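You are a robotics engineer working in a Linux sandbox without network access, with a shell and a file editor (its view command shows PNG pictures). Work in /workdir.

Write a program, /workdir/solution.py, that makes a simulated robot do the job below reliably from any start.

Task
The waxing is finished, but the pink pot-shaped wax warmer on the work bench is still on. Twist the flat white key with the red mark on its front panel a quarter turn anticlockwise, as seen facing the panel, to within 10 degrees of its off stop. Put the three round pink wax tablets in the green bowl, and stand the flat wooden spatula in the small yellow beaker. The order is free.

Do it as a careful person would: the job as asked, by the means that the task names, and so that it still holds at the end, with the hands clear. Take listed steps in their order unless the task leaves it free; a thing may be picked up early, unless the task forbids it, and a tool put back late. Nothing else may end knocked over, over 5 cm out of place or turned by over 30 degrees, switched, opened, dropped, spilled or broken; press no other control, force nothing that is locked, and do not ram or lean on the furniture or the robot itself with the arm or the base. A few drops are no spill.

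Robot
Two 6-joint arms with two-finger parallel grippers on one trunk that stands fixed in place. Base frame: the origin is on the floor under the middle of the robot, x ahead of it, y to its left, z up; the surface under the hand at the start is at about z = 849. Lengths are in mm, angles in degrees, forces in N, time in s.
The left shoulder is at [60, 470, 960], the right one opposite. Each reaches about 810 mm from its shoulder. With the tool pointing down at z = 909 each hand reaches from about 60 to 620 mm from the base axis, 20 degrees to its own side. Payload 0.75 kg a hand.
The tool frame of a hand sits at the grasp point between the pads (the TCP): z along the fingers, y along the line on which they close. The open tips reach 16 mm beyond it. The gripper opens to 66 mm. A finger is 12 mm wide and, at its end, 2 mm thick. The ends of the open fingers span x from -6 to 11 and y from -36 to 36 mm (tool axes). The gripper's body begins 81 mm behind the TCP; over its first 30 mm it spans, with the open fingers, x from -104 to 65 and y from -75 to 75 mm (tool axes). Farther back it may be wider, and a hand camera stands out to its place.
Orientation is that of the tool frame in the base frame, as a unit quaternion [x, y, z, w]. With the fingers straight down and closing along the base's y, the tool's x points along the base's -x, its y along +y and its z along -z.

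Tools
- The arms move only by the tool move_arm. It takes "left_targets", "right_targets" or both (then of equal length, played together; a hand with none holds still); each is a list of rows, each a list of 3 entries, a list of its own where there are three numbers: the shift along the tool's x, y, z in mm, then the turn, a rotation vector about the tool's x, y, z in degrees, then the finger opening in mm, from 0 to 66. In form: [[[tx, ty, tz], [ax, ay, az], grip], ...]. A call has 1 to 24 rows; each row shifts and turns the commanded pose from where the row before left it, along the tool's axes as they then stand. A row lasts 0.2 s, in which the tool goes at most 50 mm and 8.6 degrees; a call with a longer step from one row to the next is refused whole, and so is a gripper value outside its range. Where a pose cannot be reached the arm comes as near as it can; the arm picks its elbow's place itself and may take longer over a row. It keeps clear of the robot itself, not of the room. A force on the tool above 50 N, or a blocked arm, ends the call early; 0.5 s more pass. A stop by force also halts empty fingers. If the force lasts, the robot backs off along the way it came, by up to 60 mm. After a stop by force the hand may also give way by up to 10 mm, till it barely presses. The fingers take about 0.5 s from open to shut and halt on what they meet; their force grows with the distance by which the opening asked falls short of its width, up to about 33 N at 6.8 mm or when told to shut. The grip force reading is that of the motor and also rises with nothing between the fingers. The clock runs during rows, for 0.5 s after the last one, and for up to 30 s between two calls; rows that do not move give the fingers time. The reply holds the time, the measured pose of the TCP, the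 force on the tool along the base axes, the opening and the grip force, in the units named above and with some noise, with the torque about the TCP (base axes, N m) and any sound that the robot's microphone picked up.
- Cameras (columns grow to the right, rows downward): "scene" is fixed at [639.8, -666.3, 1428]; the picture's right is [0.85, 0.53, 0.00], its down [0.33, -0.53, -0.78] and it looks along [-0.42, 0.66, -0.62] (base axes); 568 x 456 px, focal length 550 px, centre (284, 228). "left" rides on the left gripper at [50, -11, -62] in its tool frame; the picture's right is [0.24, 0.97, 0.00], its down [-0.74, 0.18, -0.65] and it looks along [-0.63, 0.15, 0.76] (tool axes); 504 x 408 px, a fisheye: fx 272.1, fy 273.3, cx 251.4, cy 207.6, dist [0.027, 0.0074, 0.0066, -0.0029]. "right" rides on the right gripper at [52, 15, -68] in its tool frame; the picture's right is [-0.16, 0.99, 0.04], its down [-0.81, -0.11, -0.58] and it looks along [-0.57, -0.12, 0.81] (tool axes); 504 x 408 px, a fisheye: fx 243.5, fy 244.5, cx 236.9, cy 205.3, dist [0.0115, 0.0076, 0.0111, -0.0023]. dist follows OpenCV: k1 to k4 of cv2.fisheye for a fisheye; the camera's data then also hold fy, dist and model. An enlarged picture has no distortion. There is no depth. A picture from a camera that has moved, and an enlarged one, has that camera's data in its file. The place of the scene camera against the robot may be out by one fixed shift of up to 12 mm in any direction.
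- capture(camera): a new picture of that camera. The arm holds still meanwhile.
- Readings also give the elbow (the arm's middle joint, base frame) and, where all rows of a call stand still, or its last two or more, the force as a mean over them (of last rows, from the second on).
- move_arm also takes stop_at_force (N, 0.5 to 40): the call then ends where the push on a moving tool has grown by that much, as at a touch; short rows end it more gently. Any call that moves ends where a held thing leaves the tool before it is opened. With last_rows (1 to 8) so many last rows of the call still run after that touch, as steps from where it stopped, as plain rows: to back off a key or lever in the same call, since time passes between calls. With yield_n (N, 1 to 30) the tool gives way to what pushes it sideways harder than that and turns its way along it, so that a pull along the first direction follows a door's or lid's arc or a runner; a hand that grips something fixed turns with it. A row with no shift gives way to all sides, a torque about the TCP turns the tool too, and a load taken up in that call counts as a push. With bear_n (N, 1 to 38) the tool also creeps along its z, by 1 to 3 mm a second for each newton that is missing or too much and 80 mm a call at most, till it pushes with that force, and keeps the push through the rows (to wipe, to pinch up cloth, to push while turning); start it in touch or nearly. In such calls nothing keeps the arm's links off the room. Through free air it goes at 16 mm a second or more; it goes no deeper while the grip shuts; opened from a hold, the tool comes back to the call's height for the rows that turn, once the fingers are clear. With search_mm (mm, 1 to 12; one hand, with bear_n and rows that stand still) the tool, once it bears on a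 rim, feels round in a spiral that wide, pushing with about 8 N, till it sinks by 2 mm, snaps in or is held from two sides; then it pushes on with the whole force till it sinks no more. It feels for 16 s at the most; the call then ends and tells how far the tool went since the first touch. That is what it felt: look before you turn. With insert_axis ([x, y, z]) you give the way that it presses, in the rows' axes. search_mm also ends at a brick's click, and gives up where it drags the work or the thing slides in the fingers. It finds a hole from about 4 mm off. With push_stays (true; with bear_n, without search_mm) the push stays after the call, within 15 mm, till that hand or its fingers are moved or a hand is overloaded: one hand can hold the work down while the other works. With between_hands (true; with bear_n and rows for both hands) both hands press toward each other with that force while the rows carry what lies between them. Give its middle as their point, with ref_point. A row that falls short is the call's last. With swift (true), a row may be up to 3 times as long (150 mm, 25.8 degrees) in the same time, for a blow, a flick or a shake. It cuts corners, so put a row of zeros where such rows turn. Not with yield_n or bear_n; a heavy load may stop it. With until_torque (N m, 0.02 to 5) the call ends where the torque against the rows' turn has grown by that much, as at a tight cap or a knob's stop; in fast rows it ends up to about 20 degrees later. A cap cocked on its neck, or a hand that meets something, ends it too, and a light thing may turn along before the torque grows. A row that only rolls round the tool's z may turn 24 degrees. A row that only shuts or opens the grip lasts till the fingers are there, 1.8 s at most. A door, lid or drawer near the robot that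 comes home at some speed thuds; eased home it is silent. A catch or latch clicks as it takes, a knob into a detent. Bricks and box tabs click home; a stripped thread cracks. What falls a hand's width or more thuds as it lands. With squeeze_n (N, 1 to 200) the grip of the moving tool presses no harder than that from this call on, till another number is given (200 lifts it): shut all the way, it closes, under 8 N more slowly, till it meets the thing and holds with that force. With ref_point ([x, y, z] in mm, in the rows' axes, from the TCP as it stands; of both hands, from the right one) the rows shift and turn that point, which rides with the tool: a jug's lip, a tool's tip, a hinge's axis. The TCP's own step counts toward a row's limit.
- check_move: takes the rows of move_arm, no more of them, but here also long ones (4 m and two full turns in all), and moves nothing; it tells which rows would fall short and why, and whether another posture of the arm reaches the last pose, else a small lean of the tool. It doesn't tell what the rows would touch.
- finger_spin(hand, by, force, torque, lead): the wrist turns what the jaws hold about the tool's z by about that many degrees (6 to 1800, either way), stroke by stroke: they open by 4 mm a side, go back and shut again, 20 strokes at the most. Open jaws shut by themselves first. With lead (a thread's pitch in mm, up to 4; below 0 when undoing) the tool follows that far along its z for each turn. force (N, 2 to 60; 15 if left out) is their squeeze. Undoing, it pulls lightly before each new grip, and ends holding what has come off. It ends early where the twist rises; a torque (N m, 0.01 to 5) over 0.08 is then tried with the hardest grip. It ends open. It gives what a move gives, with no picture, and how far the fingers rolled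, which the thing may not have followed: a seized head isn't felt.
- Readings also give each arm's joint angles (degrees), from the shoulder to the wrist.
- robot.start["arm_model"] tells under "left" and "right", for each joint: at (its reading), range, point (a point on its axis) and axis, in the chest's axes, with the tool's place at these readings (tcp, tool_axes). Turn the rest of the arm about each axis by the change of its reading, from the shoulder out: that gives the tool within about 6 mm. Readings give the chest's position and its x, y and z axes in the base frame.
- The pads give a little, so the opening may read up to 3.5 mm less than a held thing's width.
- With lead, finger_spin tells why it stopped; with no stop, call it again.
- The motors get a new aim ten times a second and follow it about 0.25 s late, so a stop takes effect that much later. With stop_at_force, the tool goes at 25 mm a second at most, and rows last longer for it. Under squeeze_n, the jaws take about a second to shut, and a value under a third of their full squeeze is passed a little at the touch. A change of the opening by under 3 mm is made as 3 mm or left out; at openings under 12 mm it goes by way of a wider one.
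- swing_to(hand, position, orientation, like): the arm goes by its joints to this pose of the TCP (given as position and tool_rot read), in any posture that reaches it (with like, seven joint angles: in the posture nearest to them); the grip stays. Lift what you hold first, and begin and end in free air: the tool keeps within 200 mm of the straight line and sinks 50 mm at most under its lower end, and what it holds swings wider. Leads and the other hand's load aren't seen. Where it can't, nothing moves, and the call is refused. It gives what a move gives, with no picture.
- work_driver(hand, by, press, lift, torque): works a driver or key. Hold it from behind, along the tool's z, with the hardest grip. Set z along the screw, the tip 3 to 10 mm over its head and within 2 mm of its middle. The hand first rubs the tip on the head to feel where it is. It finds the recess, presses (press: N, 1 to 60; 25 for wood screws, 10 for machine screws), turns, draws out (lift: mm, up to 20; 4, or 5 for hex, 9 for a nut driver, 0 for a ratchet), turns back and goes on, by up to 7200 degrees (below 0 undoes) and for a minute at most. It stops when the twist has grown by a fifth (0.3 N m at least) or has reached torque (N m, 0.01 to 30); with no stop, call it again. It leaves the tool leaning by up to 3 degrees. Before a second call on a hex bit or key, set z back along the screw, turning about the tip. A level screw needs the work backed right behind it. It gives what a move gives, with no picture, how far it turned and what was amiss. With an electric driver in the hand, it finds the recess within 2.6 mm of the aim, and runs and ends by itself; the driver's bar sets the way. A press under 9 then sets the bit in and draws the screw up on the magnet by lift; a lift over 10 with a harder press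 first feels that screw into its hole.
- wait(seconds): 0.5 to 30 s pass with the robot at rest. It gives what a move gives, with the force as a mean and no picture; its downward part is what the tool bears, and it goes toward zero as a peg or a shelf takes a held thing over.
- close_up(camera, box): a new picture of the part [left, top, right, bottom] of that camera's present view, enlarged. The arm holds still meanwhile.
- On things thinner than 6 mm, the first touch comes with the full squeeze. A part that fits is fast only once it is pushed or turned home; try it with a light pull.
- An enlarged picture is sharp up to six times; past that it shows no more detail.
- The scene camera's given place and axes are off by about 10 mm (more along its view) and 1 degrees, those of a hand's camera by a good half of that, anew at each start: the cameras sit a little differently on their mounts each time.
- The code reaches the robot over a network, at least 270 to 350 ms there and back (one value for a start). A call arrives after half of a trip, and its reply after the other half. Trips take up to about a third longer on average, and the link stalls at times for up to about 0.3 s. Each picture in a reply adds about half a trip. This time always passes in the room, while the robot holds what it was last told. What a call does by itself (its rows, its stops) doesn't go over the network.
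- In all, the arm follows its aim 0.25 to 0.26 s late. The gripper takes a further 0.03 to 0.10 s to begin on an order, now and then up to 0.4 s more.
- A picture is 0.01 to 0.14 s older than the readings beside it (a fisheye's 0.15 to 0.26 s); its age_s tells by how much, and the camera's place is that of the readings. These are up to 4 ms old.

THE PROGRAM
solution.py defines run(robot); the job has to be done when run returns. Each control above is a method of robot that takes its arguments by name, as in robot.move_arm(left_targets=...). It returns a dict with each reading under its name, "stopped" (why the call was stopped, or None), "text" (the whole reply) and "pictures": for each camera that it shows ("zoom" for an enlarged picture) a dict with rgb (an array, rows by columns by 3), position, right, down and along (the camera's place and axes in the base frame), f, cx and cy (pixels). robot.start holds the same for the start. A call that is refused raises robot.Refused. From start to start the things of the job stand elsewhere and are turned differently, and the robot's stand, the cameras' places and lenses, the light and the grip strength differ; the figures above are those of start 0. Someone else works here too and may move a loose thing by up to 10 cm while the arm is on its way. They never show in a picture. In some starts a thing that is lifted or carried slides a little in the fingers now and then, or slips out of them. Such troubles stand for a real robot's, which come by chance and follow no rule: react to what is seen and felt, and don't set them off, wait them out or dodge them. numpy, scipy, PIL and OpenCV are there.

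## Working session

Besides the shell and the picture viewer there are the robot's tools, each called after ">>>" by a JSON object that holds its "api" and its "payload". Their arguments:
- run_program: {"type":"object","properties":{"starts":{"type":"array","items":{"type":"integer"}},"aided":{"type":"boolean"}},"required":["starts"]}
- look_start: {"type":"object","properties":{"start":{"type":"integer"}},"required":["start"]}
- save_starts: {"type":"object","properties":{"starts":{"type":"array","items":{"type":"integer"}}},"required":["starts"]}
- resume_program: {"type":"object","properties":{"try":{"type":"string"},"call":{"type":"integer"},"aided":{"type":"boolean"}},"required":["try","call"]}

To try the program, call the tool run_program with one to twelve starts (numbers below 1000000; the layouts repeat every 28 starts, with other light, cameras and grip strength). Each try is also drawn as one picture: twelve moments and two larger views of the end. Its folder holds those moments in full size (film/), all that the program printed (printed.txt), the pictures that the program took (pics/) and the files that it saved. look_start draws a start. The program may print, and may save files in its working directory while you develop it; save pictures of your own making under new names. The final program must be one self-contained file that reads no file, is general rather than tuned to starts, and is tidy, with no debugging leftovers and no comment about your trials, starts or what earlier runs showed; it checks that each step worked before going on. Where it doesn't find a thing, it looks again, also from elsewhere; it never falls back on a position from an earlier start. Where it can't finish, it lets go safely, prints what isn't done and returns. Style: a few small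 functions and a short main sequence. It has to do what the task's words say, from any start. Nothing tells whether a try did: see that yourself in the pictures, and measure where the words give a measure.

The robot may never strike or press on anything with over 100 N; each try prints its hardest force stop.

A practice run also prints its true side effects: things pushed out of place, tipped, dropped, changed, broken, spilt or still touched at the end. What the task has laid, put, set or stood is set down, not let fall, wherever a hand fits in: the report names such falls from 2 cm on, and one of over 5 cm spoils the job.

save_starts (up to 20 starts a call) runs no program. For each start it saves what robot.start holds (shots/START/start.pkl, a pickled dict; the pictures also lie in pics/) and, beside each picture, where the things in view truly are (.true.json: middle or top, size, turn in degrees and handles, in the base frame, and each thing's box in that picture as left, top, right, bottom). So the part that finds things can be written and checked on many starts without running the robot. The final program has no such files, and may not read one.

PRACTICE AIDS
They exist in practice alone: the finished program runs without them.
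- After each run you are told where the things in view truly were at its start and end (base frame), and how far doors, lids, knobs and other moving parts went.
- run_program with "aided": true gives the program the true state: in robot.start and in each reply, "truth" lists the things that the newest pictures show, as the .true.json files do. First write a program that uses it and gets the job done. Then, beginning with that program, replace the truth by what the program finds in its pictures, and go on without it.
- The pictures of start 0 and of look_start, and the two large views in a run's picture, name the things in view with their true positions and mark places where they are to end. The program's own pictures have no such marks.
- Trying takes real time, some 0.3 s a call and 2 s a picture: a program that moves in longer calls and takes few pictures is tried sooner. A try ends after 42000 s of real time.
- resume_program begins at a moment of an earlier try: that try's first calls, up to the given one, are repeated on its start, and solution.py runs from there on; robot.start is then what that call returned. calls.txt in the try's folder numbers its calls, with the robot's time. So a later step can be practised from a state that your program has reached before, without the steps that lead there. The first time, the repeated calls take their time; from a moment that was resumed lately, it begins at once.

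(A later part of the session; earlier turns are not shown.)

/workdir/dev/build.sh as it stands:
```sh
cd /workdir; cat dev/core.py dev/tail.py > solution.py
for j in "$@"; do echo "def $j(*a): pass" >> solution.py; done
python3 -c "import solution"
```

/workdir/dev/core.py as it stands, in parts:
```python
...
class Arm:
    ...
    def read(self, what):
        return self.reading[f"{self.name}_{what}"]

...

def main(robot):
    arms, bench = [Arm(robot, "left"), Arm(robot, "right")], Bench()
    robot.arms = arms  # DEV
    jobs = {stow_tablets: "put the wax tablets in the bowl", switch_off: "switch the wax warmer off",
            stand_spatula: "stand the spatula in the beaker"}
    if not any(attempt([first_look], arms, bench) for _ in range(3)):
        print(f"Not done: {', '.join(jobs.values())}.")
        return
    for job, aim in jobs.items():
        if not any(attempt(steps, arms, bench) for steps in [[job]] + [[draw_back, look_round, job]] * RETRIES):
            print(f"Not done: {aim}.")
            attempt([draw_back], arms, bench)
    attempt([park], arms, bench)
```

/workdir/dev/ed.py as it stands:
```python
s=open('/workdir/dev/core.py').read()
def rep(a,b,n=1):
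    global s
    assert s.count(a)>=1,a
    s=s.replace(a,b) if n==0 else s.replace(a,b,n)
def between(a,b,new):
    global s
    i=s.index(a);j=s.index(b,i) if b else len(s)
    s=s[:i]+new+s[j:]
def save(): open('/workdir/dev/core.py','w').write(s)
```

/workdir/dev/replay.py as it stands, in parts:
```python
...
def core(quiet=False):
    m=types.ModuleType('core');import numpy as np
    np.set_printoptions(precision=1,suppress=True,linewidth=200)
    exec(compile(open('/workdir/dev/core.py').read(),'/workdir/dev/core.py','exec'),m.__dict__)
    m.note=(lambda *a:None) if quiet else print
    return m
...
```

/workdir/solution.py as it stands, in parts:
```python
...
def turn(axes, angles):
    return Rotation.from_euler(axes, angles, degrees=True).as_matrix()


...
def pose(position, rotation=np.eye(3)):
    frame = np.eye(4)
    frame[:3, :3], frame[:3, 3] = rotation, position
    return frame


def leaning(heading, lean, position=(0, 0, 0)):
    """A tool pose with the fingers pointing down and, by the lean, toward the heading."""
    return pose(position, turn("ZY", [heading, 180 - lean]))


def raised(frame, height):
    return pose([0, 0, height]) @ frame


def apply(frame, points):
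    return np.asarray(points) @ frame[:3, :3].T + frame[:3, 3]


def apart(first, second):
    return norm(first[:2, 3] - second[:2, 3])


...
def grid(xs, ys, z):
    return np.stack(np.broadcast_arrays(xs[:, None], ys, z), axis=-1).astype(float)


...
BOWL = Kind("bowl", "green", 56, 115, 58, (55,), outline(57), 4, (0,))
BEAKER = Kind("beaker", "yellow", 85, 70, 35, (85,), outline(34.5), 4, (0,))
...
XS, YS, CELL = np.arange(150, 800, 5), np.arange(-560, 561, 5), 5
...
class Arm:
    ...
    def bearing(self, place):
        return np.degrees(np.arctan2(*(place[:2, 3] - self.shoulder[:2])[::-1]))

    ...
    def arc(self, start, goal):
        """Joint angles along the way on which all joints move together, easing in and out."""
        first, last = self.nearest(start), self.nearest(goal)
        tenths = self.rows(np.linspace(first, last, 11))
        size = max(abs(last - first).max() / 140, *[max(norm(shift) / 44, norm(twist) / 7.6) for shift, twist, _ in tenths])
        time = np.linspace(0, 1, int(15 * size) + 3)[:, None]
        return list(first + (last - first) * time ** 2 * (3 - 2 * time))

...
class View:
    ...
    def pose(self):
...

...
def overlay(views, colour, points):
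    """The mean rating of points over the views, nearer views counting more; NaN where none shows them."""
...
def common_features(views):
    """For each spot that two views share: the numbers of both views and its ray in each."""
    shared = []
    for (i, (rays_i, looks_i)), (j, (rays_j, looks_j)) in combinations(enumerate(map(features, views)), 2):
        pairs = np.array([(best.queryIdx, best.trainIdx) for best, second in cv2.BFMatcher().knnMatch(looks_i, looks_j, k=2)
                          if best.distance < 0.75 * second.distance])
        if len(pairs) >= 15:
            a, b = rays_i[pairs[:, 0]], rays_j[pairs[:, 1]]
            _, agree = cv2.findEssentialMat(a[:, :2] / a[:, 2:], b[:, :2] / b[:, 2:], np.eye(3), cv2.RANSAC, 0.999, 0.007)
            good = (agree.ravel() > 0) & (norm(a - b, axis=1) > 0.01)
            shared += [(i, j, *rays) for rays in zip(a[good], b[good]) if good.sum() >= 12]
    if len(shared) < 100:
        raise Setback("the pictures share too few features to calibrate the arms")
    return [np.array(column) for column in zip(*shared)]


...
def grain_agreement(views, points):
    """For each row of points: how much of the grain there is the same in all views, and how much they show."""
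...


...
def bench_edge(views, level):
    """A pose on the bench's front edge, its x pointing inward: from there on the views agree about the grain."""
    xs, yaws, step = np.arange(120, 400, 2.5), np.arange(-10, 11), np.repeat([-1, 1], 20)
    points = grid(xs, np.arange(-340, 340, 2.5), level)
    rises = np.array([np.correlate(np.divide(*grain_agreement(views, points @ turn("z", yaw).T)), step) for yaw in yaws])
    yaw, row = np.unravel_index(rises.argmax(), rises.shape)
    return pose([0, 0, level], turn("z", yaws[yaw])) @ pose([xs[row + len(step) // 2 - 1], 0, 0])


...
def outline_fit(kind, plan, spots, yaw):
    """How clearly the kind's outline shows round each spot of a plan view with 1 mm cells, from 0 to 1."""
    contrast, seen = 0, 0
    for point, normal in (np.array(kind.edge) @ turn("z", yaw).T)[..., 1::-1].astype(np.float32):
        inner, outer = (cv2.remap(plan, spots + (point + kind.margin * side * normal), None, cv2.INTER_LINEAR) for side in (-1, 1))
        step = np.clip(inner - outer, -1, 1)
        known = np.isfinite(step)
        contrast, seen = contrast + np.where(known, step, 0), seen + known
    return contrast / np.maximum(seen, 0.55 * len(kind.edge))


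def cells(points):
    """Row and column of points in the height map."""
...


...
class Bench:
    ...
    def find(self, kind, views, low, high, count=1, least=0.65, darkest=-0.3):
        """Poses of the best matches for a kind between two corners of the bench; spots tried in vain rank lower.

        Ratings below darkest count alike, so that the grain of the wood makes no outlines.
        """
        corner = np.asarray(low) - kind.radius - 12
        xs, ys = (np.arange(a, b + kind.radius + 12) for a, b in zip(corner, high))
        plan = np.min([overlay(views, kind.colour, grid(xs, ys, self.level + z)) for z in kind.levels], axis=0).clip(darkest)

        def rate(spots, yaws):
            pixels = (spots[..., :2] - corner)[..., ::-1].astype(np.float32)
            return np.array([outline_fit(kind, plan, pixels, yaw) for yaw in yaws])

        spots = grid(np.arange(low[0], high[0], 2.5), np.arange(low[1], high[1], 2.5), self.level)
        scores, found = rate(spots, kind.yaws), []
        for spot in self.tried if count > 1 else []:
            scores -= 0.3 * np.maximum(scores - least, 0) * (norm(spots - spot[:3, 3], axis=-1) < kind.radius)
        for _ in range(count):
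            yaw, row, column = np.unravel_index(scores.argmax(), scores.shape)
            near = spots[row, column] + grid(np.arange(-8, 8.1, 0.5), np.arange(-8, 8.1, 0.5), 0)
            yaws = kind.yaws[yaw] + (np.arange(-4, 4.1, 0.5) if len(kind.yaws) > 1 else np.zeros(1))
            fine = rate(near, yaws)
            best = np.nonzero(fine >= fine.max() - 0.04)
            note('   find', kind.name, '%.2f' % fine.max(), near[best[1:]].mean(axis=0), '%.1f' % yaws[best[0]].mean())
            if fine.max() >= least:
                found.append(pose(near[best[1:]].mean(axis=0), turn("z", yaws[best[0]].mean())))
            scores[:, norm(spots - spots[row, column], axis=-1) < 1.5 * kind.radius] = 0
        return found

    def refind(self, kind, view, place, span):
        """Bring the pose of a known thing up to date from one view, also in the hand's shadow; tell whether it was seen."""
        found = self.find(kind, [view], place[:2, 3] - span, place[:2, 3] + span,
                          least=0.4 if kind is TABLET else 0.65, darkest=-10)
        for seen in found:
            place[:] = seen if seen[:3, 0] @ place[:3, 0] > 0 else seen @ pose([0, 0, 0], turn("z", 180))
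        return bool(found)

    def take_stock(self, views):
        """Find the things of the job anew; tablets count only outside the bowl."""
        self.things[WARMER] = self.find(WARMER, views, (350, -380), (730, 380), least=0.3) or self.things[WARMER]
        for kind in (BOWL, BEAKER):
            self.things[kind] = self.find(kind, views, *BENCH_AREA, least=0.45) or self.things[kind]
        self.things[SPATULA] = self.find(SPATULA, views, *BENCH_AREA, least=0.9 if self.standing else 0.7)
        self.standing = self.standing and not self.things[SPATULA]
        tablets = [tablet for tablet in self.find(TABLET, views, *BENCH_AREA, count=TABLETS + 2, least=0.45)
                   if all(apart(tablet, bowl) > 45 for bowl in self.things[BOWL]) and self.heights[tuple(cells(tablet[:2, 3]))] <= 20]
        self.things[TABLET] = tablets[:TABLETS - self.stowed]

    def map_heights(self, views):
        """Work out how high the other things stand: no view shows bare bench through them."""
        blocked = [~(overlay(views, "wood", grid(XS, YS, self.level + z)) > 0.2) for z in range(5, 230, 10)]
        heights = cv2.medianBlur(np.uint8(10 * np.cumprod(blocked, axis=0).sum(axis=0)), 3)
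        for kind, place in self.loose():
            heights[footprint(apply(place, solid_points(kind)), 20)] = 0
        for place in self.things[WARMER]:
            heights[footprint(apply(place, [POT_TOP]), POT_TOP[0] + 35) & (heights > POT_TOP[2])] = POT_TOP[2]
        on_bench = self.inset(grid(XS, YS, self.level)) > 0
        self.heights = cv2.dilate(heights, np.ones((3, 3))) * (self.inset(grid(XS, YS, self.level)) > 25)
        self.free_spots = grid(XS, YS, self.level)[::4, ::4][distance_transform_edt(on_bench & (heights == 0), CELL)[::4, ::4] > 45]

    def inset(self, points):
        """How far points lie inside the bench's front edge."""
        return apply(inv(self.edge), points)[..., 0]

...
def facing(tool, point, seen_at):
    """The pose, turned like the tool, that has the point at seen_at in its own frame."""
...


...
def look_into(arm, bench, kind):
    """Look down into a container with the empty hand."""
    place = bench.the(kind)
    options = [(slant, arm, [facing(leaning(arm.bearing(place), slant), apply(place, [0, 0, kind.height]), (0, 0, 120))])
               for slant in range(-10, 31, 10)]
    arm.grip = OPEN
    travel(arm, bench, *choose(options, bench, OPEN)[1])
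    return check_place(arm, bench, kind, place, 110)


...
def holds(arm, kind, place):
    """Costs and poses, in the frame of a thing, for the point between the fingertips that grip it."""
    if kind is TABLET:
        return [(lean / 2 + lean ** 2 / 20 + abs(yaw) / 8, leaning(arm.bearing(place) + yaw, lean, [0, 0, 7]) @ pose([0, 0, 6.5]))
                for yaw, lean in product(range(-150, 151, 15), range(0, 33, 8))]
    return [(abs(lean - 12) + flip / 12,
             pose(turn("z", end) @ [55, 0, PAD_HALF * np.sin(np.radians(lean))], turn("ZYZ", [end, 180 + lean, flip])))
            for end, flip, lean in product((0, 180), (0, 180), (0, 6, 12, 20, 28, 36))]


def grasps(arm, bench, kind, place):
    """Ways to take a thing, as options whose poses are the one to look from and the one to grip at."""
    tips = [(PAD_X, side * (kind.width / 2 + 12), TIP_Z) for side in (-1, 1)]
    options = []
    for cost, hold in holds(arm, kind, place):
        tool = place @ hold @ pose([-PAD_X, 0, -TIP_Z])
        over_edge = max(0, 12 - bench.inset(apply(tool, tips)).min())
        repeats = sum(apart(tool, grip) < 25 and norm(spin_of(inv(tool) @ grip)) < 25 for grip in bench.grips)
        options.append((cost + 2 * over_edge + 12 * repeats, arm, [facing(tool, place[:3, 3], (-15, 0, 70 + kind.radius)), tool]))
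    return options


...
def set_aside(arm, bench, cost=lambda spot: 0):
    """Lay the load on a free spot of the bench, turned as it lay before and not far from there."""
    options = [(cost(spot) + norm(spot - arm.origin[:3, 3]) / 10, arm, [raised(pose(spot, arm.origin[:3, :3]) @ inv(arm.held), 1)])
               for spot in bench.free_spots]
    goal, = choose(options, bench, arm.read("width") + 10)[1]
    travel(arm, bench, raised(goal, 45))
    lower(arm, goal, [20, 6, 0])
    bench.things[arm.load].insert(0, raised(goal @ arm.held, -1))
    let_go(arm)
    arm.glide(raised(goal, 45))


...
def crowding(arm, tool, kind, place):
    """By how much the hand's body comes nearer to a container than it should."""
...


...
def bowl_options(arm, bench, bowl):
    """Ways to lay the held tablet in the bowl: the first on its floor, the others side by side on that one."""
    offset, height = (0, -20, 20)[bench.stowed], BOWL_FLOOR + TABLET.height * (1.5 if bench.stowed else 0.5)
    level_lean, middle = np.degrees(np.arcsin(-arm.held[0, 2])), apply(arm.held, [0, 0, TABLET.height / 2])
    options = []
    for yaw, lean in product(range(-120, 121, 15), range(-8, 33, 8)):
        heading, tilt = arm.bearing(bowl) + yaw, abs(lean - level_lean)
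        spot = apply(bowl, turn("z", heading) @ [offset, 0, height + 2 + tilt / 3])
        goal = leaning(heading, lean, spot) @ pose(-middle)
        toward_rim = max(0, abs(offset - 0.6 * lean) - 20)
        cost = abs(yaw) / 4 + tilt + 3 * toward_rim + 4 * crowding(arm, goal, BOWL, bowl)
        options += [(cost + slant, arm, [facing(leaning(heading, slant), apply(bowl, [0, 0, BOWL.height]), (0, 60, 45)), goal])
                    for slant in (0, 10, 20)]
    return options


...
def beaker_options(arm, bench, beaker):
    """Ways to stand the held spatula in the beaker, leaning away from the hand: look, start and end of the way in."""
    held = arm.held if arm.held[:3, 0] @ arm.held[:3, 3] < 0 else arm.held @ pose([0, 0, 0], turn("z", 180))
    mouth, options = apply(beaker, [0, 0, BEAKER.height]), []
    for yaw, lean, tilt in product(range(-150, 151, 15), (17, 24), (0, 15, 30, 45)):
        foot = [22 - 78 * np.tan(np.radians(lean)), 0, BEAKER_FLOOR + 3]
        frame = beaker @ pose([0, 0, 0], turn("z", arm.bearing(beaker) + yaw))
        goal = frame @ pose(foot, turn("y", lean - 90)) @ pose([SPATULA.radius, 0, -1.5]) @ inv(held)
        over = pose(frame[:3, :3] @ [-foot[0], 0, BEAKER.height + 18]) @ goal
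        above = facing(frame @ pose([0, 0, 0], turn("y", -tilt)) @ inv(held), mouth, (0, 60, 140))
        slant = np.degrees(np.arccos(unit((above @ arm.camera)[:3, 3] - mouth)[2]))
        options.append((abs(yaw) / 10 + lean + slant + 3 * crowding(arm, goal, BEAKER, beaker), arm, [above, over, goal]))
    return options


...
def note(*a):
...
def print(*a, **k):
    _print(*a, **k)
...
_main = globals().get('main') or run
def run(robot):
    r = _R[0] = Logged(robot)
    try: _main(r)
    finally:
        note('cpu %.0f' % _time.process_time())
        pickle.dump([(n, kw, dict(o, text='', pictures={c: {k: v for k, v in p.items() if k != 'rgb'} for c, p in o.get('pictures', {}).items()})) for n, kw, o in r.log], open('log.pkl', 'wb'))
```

>>> {"api": "run_program", "payload": {"starts": [149,121]}}

```text
start 149: the program ran to its end; ended at 385 s after 212 calls; force stops 0; side effects: none; picture: runs/016_start149/film.png
truly, at the start (base frame, mm): wax warmer dial middle [545.0, 42.0, 895.0], turned to 90.0 degrees (shut 0.0, open 180.0); wax tablet middle [456.0, 69.0, 857.0], turned -39.0 degrees; mask bowl middle [313.0, 318.0, 879.0], turned 100.0 degrees; wax tablet middle [232.0, 181.0, 857.0], turned 63.0 degrees; wax tablet middle [386.0, 175.0, 857.0], turned -122.0 degrees; wooden spatula middle [436.0, -60.0, 852.0], turned 22.0 degrees; rinse beaker top [432.0, -220.0, 855.0], turned -46.0 degrees; comb middle [483.0, 283.0, 853.0], turned -83.0 degrees; uv steriliser start button middle [582.0, 204.0, 940.0], slid to -0.0 (shut 0.0, open 2.0); rinse beaker middle [432.0, -220.0, 894.0], turned -46.0 degrees; toothbrush middle [520.0, 307.0, 858.0], turned -89.0 degrees; lid middle [529.0, -224.0, 919.0], turned -87.0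 degrees; uv steriliser middle [637.0, 282.0, 893.0], turned -87.0 degrees; mouth guard middle [499.0, 456.0, 857.0], turned -87.0 degrees; uv steriliser lid middle [660.0, 283.0, 942.0], turned to -0.0 degrees (shut 0.0, open 105.0); bath salt jar middle [529.0, -224.0, 887.0], turned -87.0 degrees
truly, at the end (base frame, mm): wax warmer dial middle [558.0, 42.0, 895.0], turned to 0.0 degrees (shut 0.0, open 180.0); wax tablet middle [293.0, 328.0, 871.0], turned -1.0 degrees; mask bowl middle [312.0, 318.0, 879.0], turned 99.0 degrees; wax tablet middle [330.0, 305.0, 871.0], turned 58.0 degrees; wax tablet middle [312.0, 316.0, 861.0], turned -112.0 degrees; wooden spatula middle [442.0, -235.0, 919.0], turned 127.0 degrees; rinse beaker top [432.0, -220.0, 855.0], turned -46.0 degrees; mouth guard middle [499.0, 456.0, 857.0], turned -87.0 degrees; scaled tap aerator middle [491.0, 515.0, 857.0], turned -87.0 degrees; rinse beaker middle [432.0, -220.0, 894.0], turned -46.0 degrees; comb middle [483.0, 283.0, 853.0], turned -83.0 degrees; heated roller middle [534.0, -544.0, 880.0], turned -87.0 degrees; silver bracelet middle [488.0, 585.0, 856.0], turned -87.0 degrees; toothbrush middle [520.0, 307.0, 858.0], turned -89.0 degrees; nail tip holder middle [529.0, -324.0, 863.0], turned -87.0 degrees; lid middle [529.0, -224.0, 919.0], turned -87.0 degrees
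truly, parts that move: wax warmer dial turns from 0 (shut) to 180 (open) degrees: 90 at the start, -0 to 90 on the way, 0 at the end; uv steriliser start button slides from 0 (shut) to 2 (open) mm: -0 at the start, -0 to -0 on the way, -0 at the end; uv steriliser lid turns from 0 (shut) to 105 (open) degrees: -0 at the start, -0 to -0 on the way, -0 at the end; face steamer switch turns from -12 (shut) to 12 (open) degrees: -12 at the start, -12 to -12 on the way, -12 at the end; ultrasonic cleaner start button slides from 0 (shut) to 2 (open) mm: -0 at the start, -0 to -0 on the way, -0 at the end; ultrasonic cleaner lid turns from 0 (shut) to 105 (open) degrees: -0 at the start, -0 to -0 on the way, -0 at the end; nail lamp start button slides from 0 (shut) to 2 (open) mm: -0 at the start, -0 to -0 on the way, -0 at the end

start 121: the program ran to its end; ended at 390 s after 212 calls; force stops 0; side effects: none; picture: runs/016_start121/film.png
truly, at the start (base frame, mm): wax warmer dial middle [545.0, 42.0, 895.0], turned to 90.0 degrees (shut 0.0, open 180.0); wax tablet middle [456.0, 69.0, 857.0], turned -39.0 degrees; mask bowl middle [313.0, 318.0, 879.0], turned 100.0 degrees; wax tablet middle [232.0, 181.0, 857.0], turned 63.0 degrees; wax tablet middle [386.0, 175.0, 857.0], turned -122.0 degrees; wooden spatula middle [436.0, -60.0, 852.0], turned 22.0 degrees; rinse beaker top [432.0, -220.0, 855.0], turned -46.0 degrees; rinse beaker middle [432.0, -220.0, 894.0], turned -46.0 degrees; uv steriliser start button middle [582.0, 204.0, 940.0], slid to -0.0 (shut 0.0, open 2.0); comb middle [483.0, 283.0, 853.0], turned -83.0 degrees; toothbrush middle [520.0, 307.0, 858.0], turned -89.0 degrees; lid middle [529.0, -224.0, 919.0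], turned -87.0 degrees; bath salt jar middle [529.0, -224.0, 887.0], turned -87.0 degrees; face steamer switch middle [573.0, -144.0, 885.0], turned to -12.0 degrees (shut -12.0, open 12.0); uv steriliser middle [637.0, 282.0, 893.0], turned -87.0 degrees; uv steriliser lid middle [660.0, 283.0, 942.0], turned to -0.0 degrees (shut 0.0, open 105.0)
truly, at the end (base frame, mm): wax warmer dial middle [557.0, 47.0, 895.0], turned to 0.0 degrees (shut 0.0, open 180.0); wax tablet middle [296.0, 330.0, 870.0], turned 6.0 degrees; mask bowl middle [313.0, 318.0, 879.0], turned 100.0 degrees; wax tablet middle [330.0, 306.0, 874.0], turned 47.0 degrees; wax tablet middle [314.0, 315.0, 861.0], turned -112.0 degrees; wooden spatula middle [450.0, -221.0, 919.0], turned 179.0 degrees; rinse beaker top [432.0, -220.0, 855.0], turned -46.0 degrees; mouth guard middle [499.0, 456.0, 857.0], turned -87.0 degrees; rinse beaker middle [432.0, -220.0, 894.0], turned -46.0 degrees; scaled tap aerator middle [491.0, 515.0, 857.0], turned -87.0 degrees; comb middle [483.0, 283.0, 853.0], turned -83.0 degrees; heated roller middle [534.0, -544.0, 880.0], turned -87.0 degrees; silver bracelet middle [488.0, 585.0, 856.0], turned -87.0 degrees; nail tip holder middle [529.0, -324.0, 863.0], turned -87.0 degrees; toothbrush middle [520.0, 307.0, 858.0], turned -89.0 degrees; lid middle [529.0, -224.0, 919.0], turned -87.0 degrees
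truly, parts that move: wax warmer dial turns from 0 (shut) to 180 (open) degrees: 90 at the start, -0 to 90 on the way, 0 at the end; uv steriliser start button slides from 0 (shut) to 2 (open) mm: -0 at the start, -0 to -0 on the way, -0 at the end; face steamer switch turns from -12 (shut) to 12 (open) degrees: -12 at the start, -12 to -12 on the way, -12 at the end; uv steriliser lid turns from 0 (shut) to 105 (open) degrees: -0 at the start, -0 to -0 on the way, -0 at the end; ultrasonic cleaner start button slides from 0 (shut) to 2 (open) mm: -0 at the start, -0 to -0 on the way, -0 at the end; ultrasonic cleaner lid turns from 0 (shut) to 105 (open) degrees: -0 at the start, -0 to -0 on the way, -0 at the end; nail lamp start button slides from 0 (shut) to 2 (open) mm: -0 at the start, -0 to -0 on the way, -0 at the end
```

```bash
cd /workdir; grep -h "width\|touch\|PRINT\|lifted" runs/016*/notes.txt
```

```text
[64]    touch 6 -4.0 [1.7, -2.7, 9.2]
[65]    touch 9 -4.1 [-4.3, 2.2, 12.2]
[66]    width 37.8 14.6 [-7.2, 5.2, 11.6] 867.6408742806302
[67]    lifted 37.2 12.8
[95]    touch 6 -0.1 [-22.9, 22.8, 5.2]
[96]    width 37.8 13.4 [-1.0, 2.8, 9.6] 868.3013909988066
[97]    lifted 37.5 13.3
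[125]    touch 6 -4.0 [-1.3, 1.5, 7.4]
[126]    touch 9 -4.1 [-0.4, -0.6, 20.5]
[127]    width 42.3 12.5 [-2.1, 3.6, 19.3] 866.9563303365829
[129]    width 37.2 14.8 [0.8, -3.7, 3.5] 867.0554429618743
[130]    lifted 37.2 14.5
[161]    width 8.7 22.2
[185]    touch 6 -2.9 [0.4, 2.4, 13.8]
[186]    touch 9 -3.0 [-0.6, 1.6, 19.0]
[187]    width 16.8 31.0 [-5.0, -5.3, 13.9] 867.804267120023
[188]    lifted 16.8 31.4
[64]    touch 6 -4.2 [5.4, -5.1, 12.6]
[65]    touch 9 -4.3 [4.7, -5.1, 17.7]
[66]    width 37.6 15.1 [5.8, -6.5, 17.6] 867.499084867172
[67]    lifted 37.4 13.9
[95]    touch 6 -1.9 [5.8, -5.3, 7.5]
[96]    touch 9 -2.0 [14.0, -13.8, 14.0]
[97]    width 37.6 15.6 [-9.7, 6.7, 9.1] 868.133593104023
[98]    lifted 37.2 14.6
[126]    touch 6 -3.7 [1.3, -5.4, 18.6]
[127]    touch 9 -3.7 [0.0, -3.6, 26.6]
[128]    width 46.2 13.1 [0.6, 2.9, 27.7] 866.9109968247137
[130]    width 37.6 13.6 [1.2, 5.2, 8.6] 867.0073789342423
[131]    lifted 37.6 13.7
[162]    width 8.8 16.6
[186]    touch 6 -1.0 [0.5, -0.4, 13.6]
[187]    width 16.8 32.9 [3.6, 5.9, 12.0] 867.8847374875199
[188]    lifted 16.8 32.6
```

```bash
cd /workdir; cat > dev/final.py <<'E'
import re
L=open('/workdir/dev/core.py').read().splitlines()
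L=[l for l in L if not l.strip().startswith('note(') and '# DEV' not in l]
s='\n'.join(L).replace('def main(robot):','def run(robot):')+'\n'
assert 'note(' not in s and 'DEV' not in s and 'open(' not in s
open('/workdir/solution.py','w').write(s)
E
python3 dev/final.py; python3 -c "import solution"; python3 -m pyflakes solution.py 2>&1 | head; wc solution.py; awk 'length>125' solution.py | wc -l; awk 'length>120{print FILENAME":"NR": "length}' solution.py | tr '\n' ' '; python3 - <<'E'
import ast,re
s=open('/workdir/solution.py').read();t=ast.parse(s)
names=[n.name for n in ast.walk(t) if isinstance(n,(ast.FunctionDef,ast.ClassDef))]+[n.id for a in t.body if isinstance(a,ast.Assign) for n in ast.walk(a.targets[0]) if isinstance(n,ast.Name)]+[a.asname or a.name for n in t.body if isinstance(n,(ast.Import,ast.ImportFrom)) for a in n.names]
print([n for n in names if len(re.findall(r'\b'+n+r'\b',s))<2])
print(sorted([(n.end_lineno-n.lineno+1,n.name) for n in ast.walk(t) if isinstance(n,ast.FunctionDef)])[-8:])
E
```

```text
python3.13: No module named pyflakes
 1033  6344 51342 solution.py
7
solution.py:216: 124 solution.py:368: 124 solution.py:372: 122 solution.py:442: 121 solution.py:453: 131 solution.py:488: 125 solution.py:510: 124 solution.py:525: 134 solution.py:538: 132 solution.py:684: 121 solution.py:696: 130 solution.py:711: 130 solution.py:765: 131 solution.py:829: 127 solution.py:874: 122 ['run']
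[(15, 'fetch'), (15, 'first_look'), (15, 'switch_off'), (16, 'sort_colours'), (19, 'read_key'), (20, 'pick_up'), (26, 'calibrate'), (27, 'find')]
```

```bash
cd /workdir/dev; cat > e31.py <<'E'
from ed import *
rep('''        size = max(abs(last - first).max() / 140, *[max(norm(shift) / 44, norm(twist) / 7.6) for shift, twist, _ in tenths])
''','''        size = max(abs(last - first).max() / 140,
                   *[max(norm(shift) / 44, norm(twist) / 7.6) for shift, twist, _ in tenths])
''')
rep('''        pairs = np.array([(best.queryIdx, best.trainIdx) for best, second in cv2.BFMatcher().knnMatch(looks_i, looks_j, k=2)
''','''        pairs = np.array([(best.queryIdx, best.trainIdx)
                          for best, second in cv2.BFMatcher().knnMatch(looks_i, looks_j, k=2)
''')
rep('''            _, agree = cv2.findEssentialMat(a[:, :2] / a[:, 2:], b[:, :2] / b[:, 2:], np.eye(3), cv2.RANSAC, 0.999, 0.007)
''','''            _, agree = cv2.findEssentialMat(a[:, :2] / a[:, 2:], b[:, :2] / b[:, 2:], np.eye(3),
                                            cv2.RANSAC, 0.999, 0.007)
''')
rep('''    rises = np.array([np.correlate(np.divide(*grain_agreement(views, points @ turn("z", yaw).T)), step) for yaw in yaws])
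''','''    shares = [np.divide(*grain_agreement(views, points @ turn("z", yaw).T)) for yaw in yaws]
    rises = np.array([np.correlate(share, step) for share in shares])
''')
rep('''        inner, outer = (cv2.remap(plan, spots + (point + kind.margin * side * normal), None, cv2.INTER_LINEAR) for side in (-1, 1))
''','''        inner, outer = (cv2.remap(plan, spots + (point + kind.margin * side * normal), None, cv2.INTER_LINEAR)
                        for side in (-1, 1))
''')
rep('''        plan = np.min([overlay(views, kind.colour, grid(xs, ys, self.level + z)) for z in kind.levels], axis=0).clip(darkest)
''','''        layers = [overlay(views, kind.colour, grid(xs, ys, self.level + z)) for z in kind.levels]
        plan = np.min(layers, axis=0).clip(darkest)
''')
rep('''"""Bring the pose of a known thing up to date from one view, also in the hand's shadow; tell whether it was seen."""''',
    '''"""Update the pose of a known thing from one view, also in the hand's shadow; tell whether it was seen."""''')
rep('''                   if all(apart(tablet, bowl) > 45 for bowl in self.things[BOWL]) and self.heights[tuple(cells(tablet[:2, 3]))] <= 20]
''','''                   if all(apart(tablet, bowl) > 45 for bowl in self.things[BOWL])
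                   and self.heights[tuple(cells(tablet[:2, 3]))] <= 20]
''')
rep('''        on_bench = self.inset(grid(XS, YS, self.level)) > 0
        self.heights = cv2.dilate(heights, np.ones((3, 3))) * (self.inset(grid(XS, YS, self.level)) > 25)
        self.free_spots = grid(XS, YS, self.level)[::4, ::4][distance_transform_edt(on_bench & (heights == 0), CELL)[::4, ::4] > 45]
''','''        spots = grid(XS, YS, self.level)
        free = distance_transform_edt((self.inset(spots) > 0) & (heights == 0), CELL) > 45
        self.heights = cv2.dilate(heights, np.ones((3, 3))) * (self.inset(spots) > 25)
        self.free_spots = spots[::4, ::4][free[::4, ::4]]
''')
rep('''    options = [(slant, arm, [facing(leaning(arm.bearing(place), slant), apply(place, [0, 0, kind.height]), (0, 0, 120))])
''','''    mouth = apply(place, [0, 0, kind.height])
    options = [(slant, arm, [facing(leaning(arm.bearing(place), slant), mouth, (0, 0, 120))])
''')
rep('''        return [(lean / 2 + lean ** 2 / 20 + abs(yaw) / 8, leaning(arm.bearing(place) + yaw, lean, [0, 0, 7]) @ pose([0, 0, 6.5]))
''','''        return [(lean / 2 + lean ** 2 / 20 + abs(yaw) / 8,
                 leaning(arm.bearing(place) + yaw, lean, [0, 0, 7]) @ pose([0, 0, 6.5]))
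''')
rep('''        options.append((cost + 2 * over_edge + 12 * repeats, arm, [facing(tool, place[:3, 3], (-15, 0, 70 + kind.radius)), tool]))
''','''        look = facing(tool, place[:3, 3], (-15, 0, 70 + kind.radius))
        options.append((cost + 2 * over_edge + 12 * repeats, arm, [look, tool]))
''')
rep('''    options = [(cost(spot) + norm(spot - arm.origin[:3, 3]) / 10, arm, [raised(pose(spot, arm.origin[:3, :3]) @ inv(arm.held), 1)])
               for spot in bench.free_spots]
''','''    options = [(cost(spot) + norm(spot - arm.origin[:3, 3]) / 10, arm,
                [raised(pose(spot, arm.origin[:3, :3]) @ inv(arm.held), 1)]) for spot in bench.free_spots]
''')
rep('''        options += [(cost + slant, arm, [facing(leaning(heading, slant), apply(bowl, [0, 0, BOWL.height]), (0, 60, 45)), goal])
''','''        options += [(cost + slant, arm, [facing(leaning(heading, slant), mouth, (0, 60, 45)), goal])
''')
rep('''    options = []
    for yaw, lean in product(range(-120, 121, 15), range(-8, 33, 8)):
''','''    mouth, options = apply(bowl, [0, 0, BOWL.height]), []
    for yaw, lean in product(range(-120, 121, 15), range(-8, 33, 8)):
''')
rep('''        options.append((abs(yaw) / 10 + lean + slant + 3 * crowding(arm, goal, BEAKER, beaker), arm, [above, over, goal]))
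''','''        cost = abs(yaw) / 10 + lean + slant + 3 * crowding(arm, goal, BEAKER, beaker)
        options.append((cost, arm, [above, over, goal]))
''')
save()
E
python3 e31.py; python3 final.py; cd ..; awk 'length>120{print FILENAME":"NR": "length}' solution.py; sh dev/build.sh; cat dev/tail.py
```

```text
# ---- development wrapper
import pickle, time as _time
np.set_printoptions(precision=1, suppress=True, linewidth=200)
_R = [None]
_F = []
def note(*a):
    if not _F: _F.append(open('notes.txt', 'w'))
    print('[%d]' % (len(_R[0].log) - 1), *a, file=_F[0], flush=True)
class Logged:
    def __init__(s, robot): s.r = robot; s.start = robot.start; s.Refused = robot.Refused; s.seen = []; s.log = [('start', {}, robot.start)]
    def __getattr__(s, n):
        def f(**kw):
            o = getattr(s.r, n)(**kw); s.log.append((n, kw, o))
            x = {a: b for a, b in o.items() if not a.startswith(('left_', 'right_', 'chest', 'text', 'truth', 'time', 'pict', 'taken')) and 'allow' not in a and b}
            if x and n != 'close_up': note('  !!', n, x)
            for th in o.get('truth') or [] if n != 'move_arm' else []:
                if 'centre' not in th: continue
                key = (th['name'], tuple(th['centre']), th.get('yaw'), th.get('tilt'), th.get('now'))
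                old = [k for k in s.seen if k[0] == key[0]]
                if not any(np.abs(np.subtract(k[1], key[1])).max() < 3 and abs((k[2] or 0) - (key[2] or 0)) < 3 and k[4] == key[4] for k in old):
                    s.seen.append(key)
                    if len(s.log) > 54 and (old or len(s.log) < 0):
                        held = [('inhand', apply(inv(a.tool()), th['centre']) - apply(a.held, [0, 0, a.load.height / 2]), 'tilt %.0f' % np.degrees(np.arccos((a.tool() @ a.held)[2, 2]))) for a in s.arms if a.load and a.load.name in th['name']]
                        note('  TRUE', *key, *(held[0] if held else ()))
            return o
        return f
_print = print
def print(*a, **k):
    _print(*a, **k)
    if 'file' not in k: note('PRINT', *a)
_main = globals().get('main') or run
def run(robot):
    r = _R[0] = Logged(robot)
    try: _main(r)
    finally:
        note('cpu %.0f' % _time.process_time())
        pickle.dump([(n, kw, dict(o, text='', pictures={c: {k: v for k, v in p.items() if k != 'rgb'} for c, p in o.get('pictures', {}).items()})) for n, kw, o in r.log], open('log.pkl', 'wb'))
```

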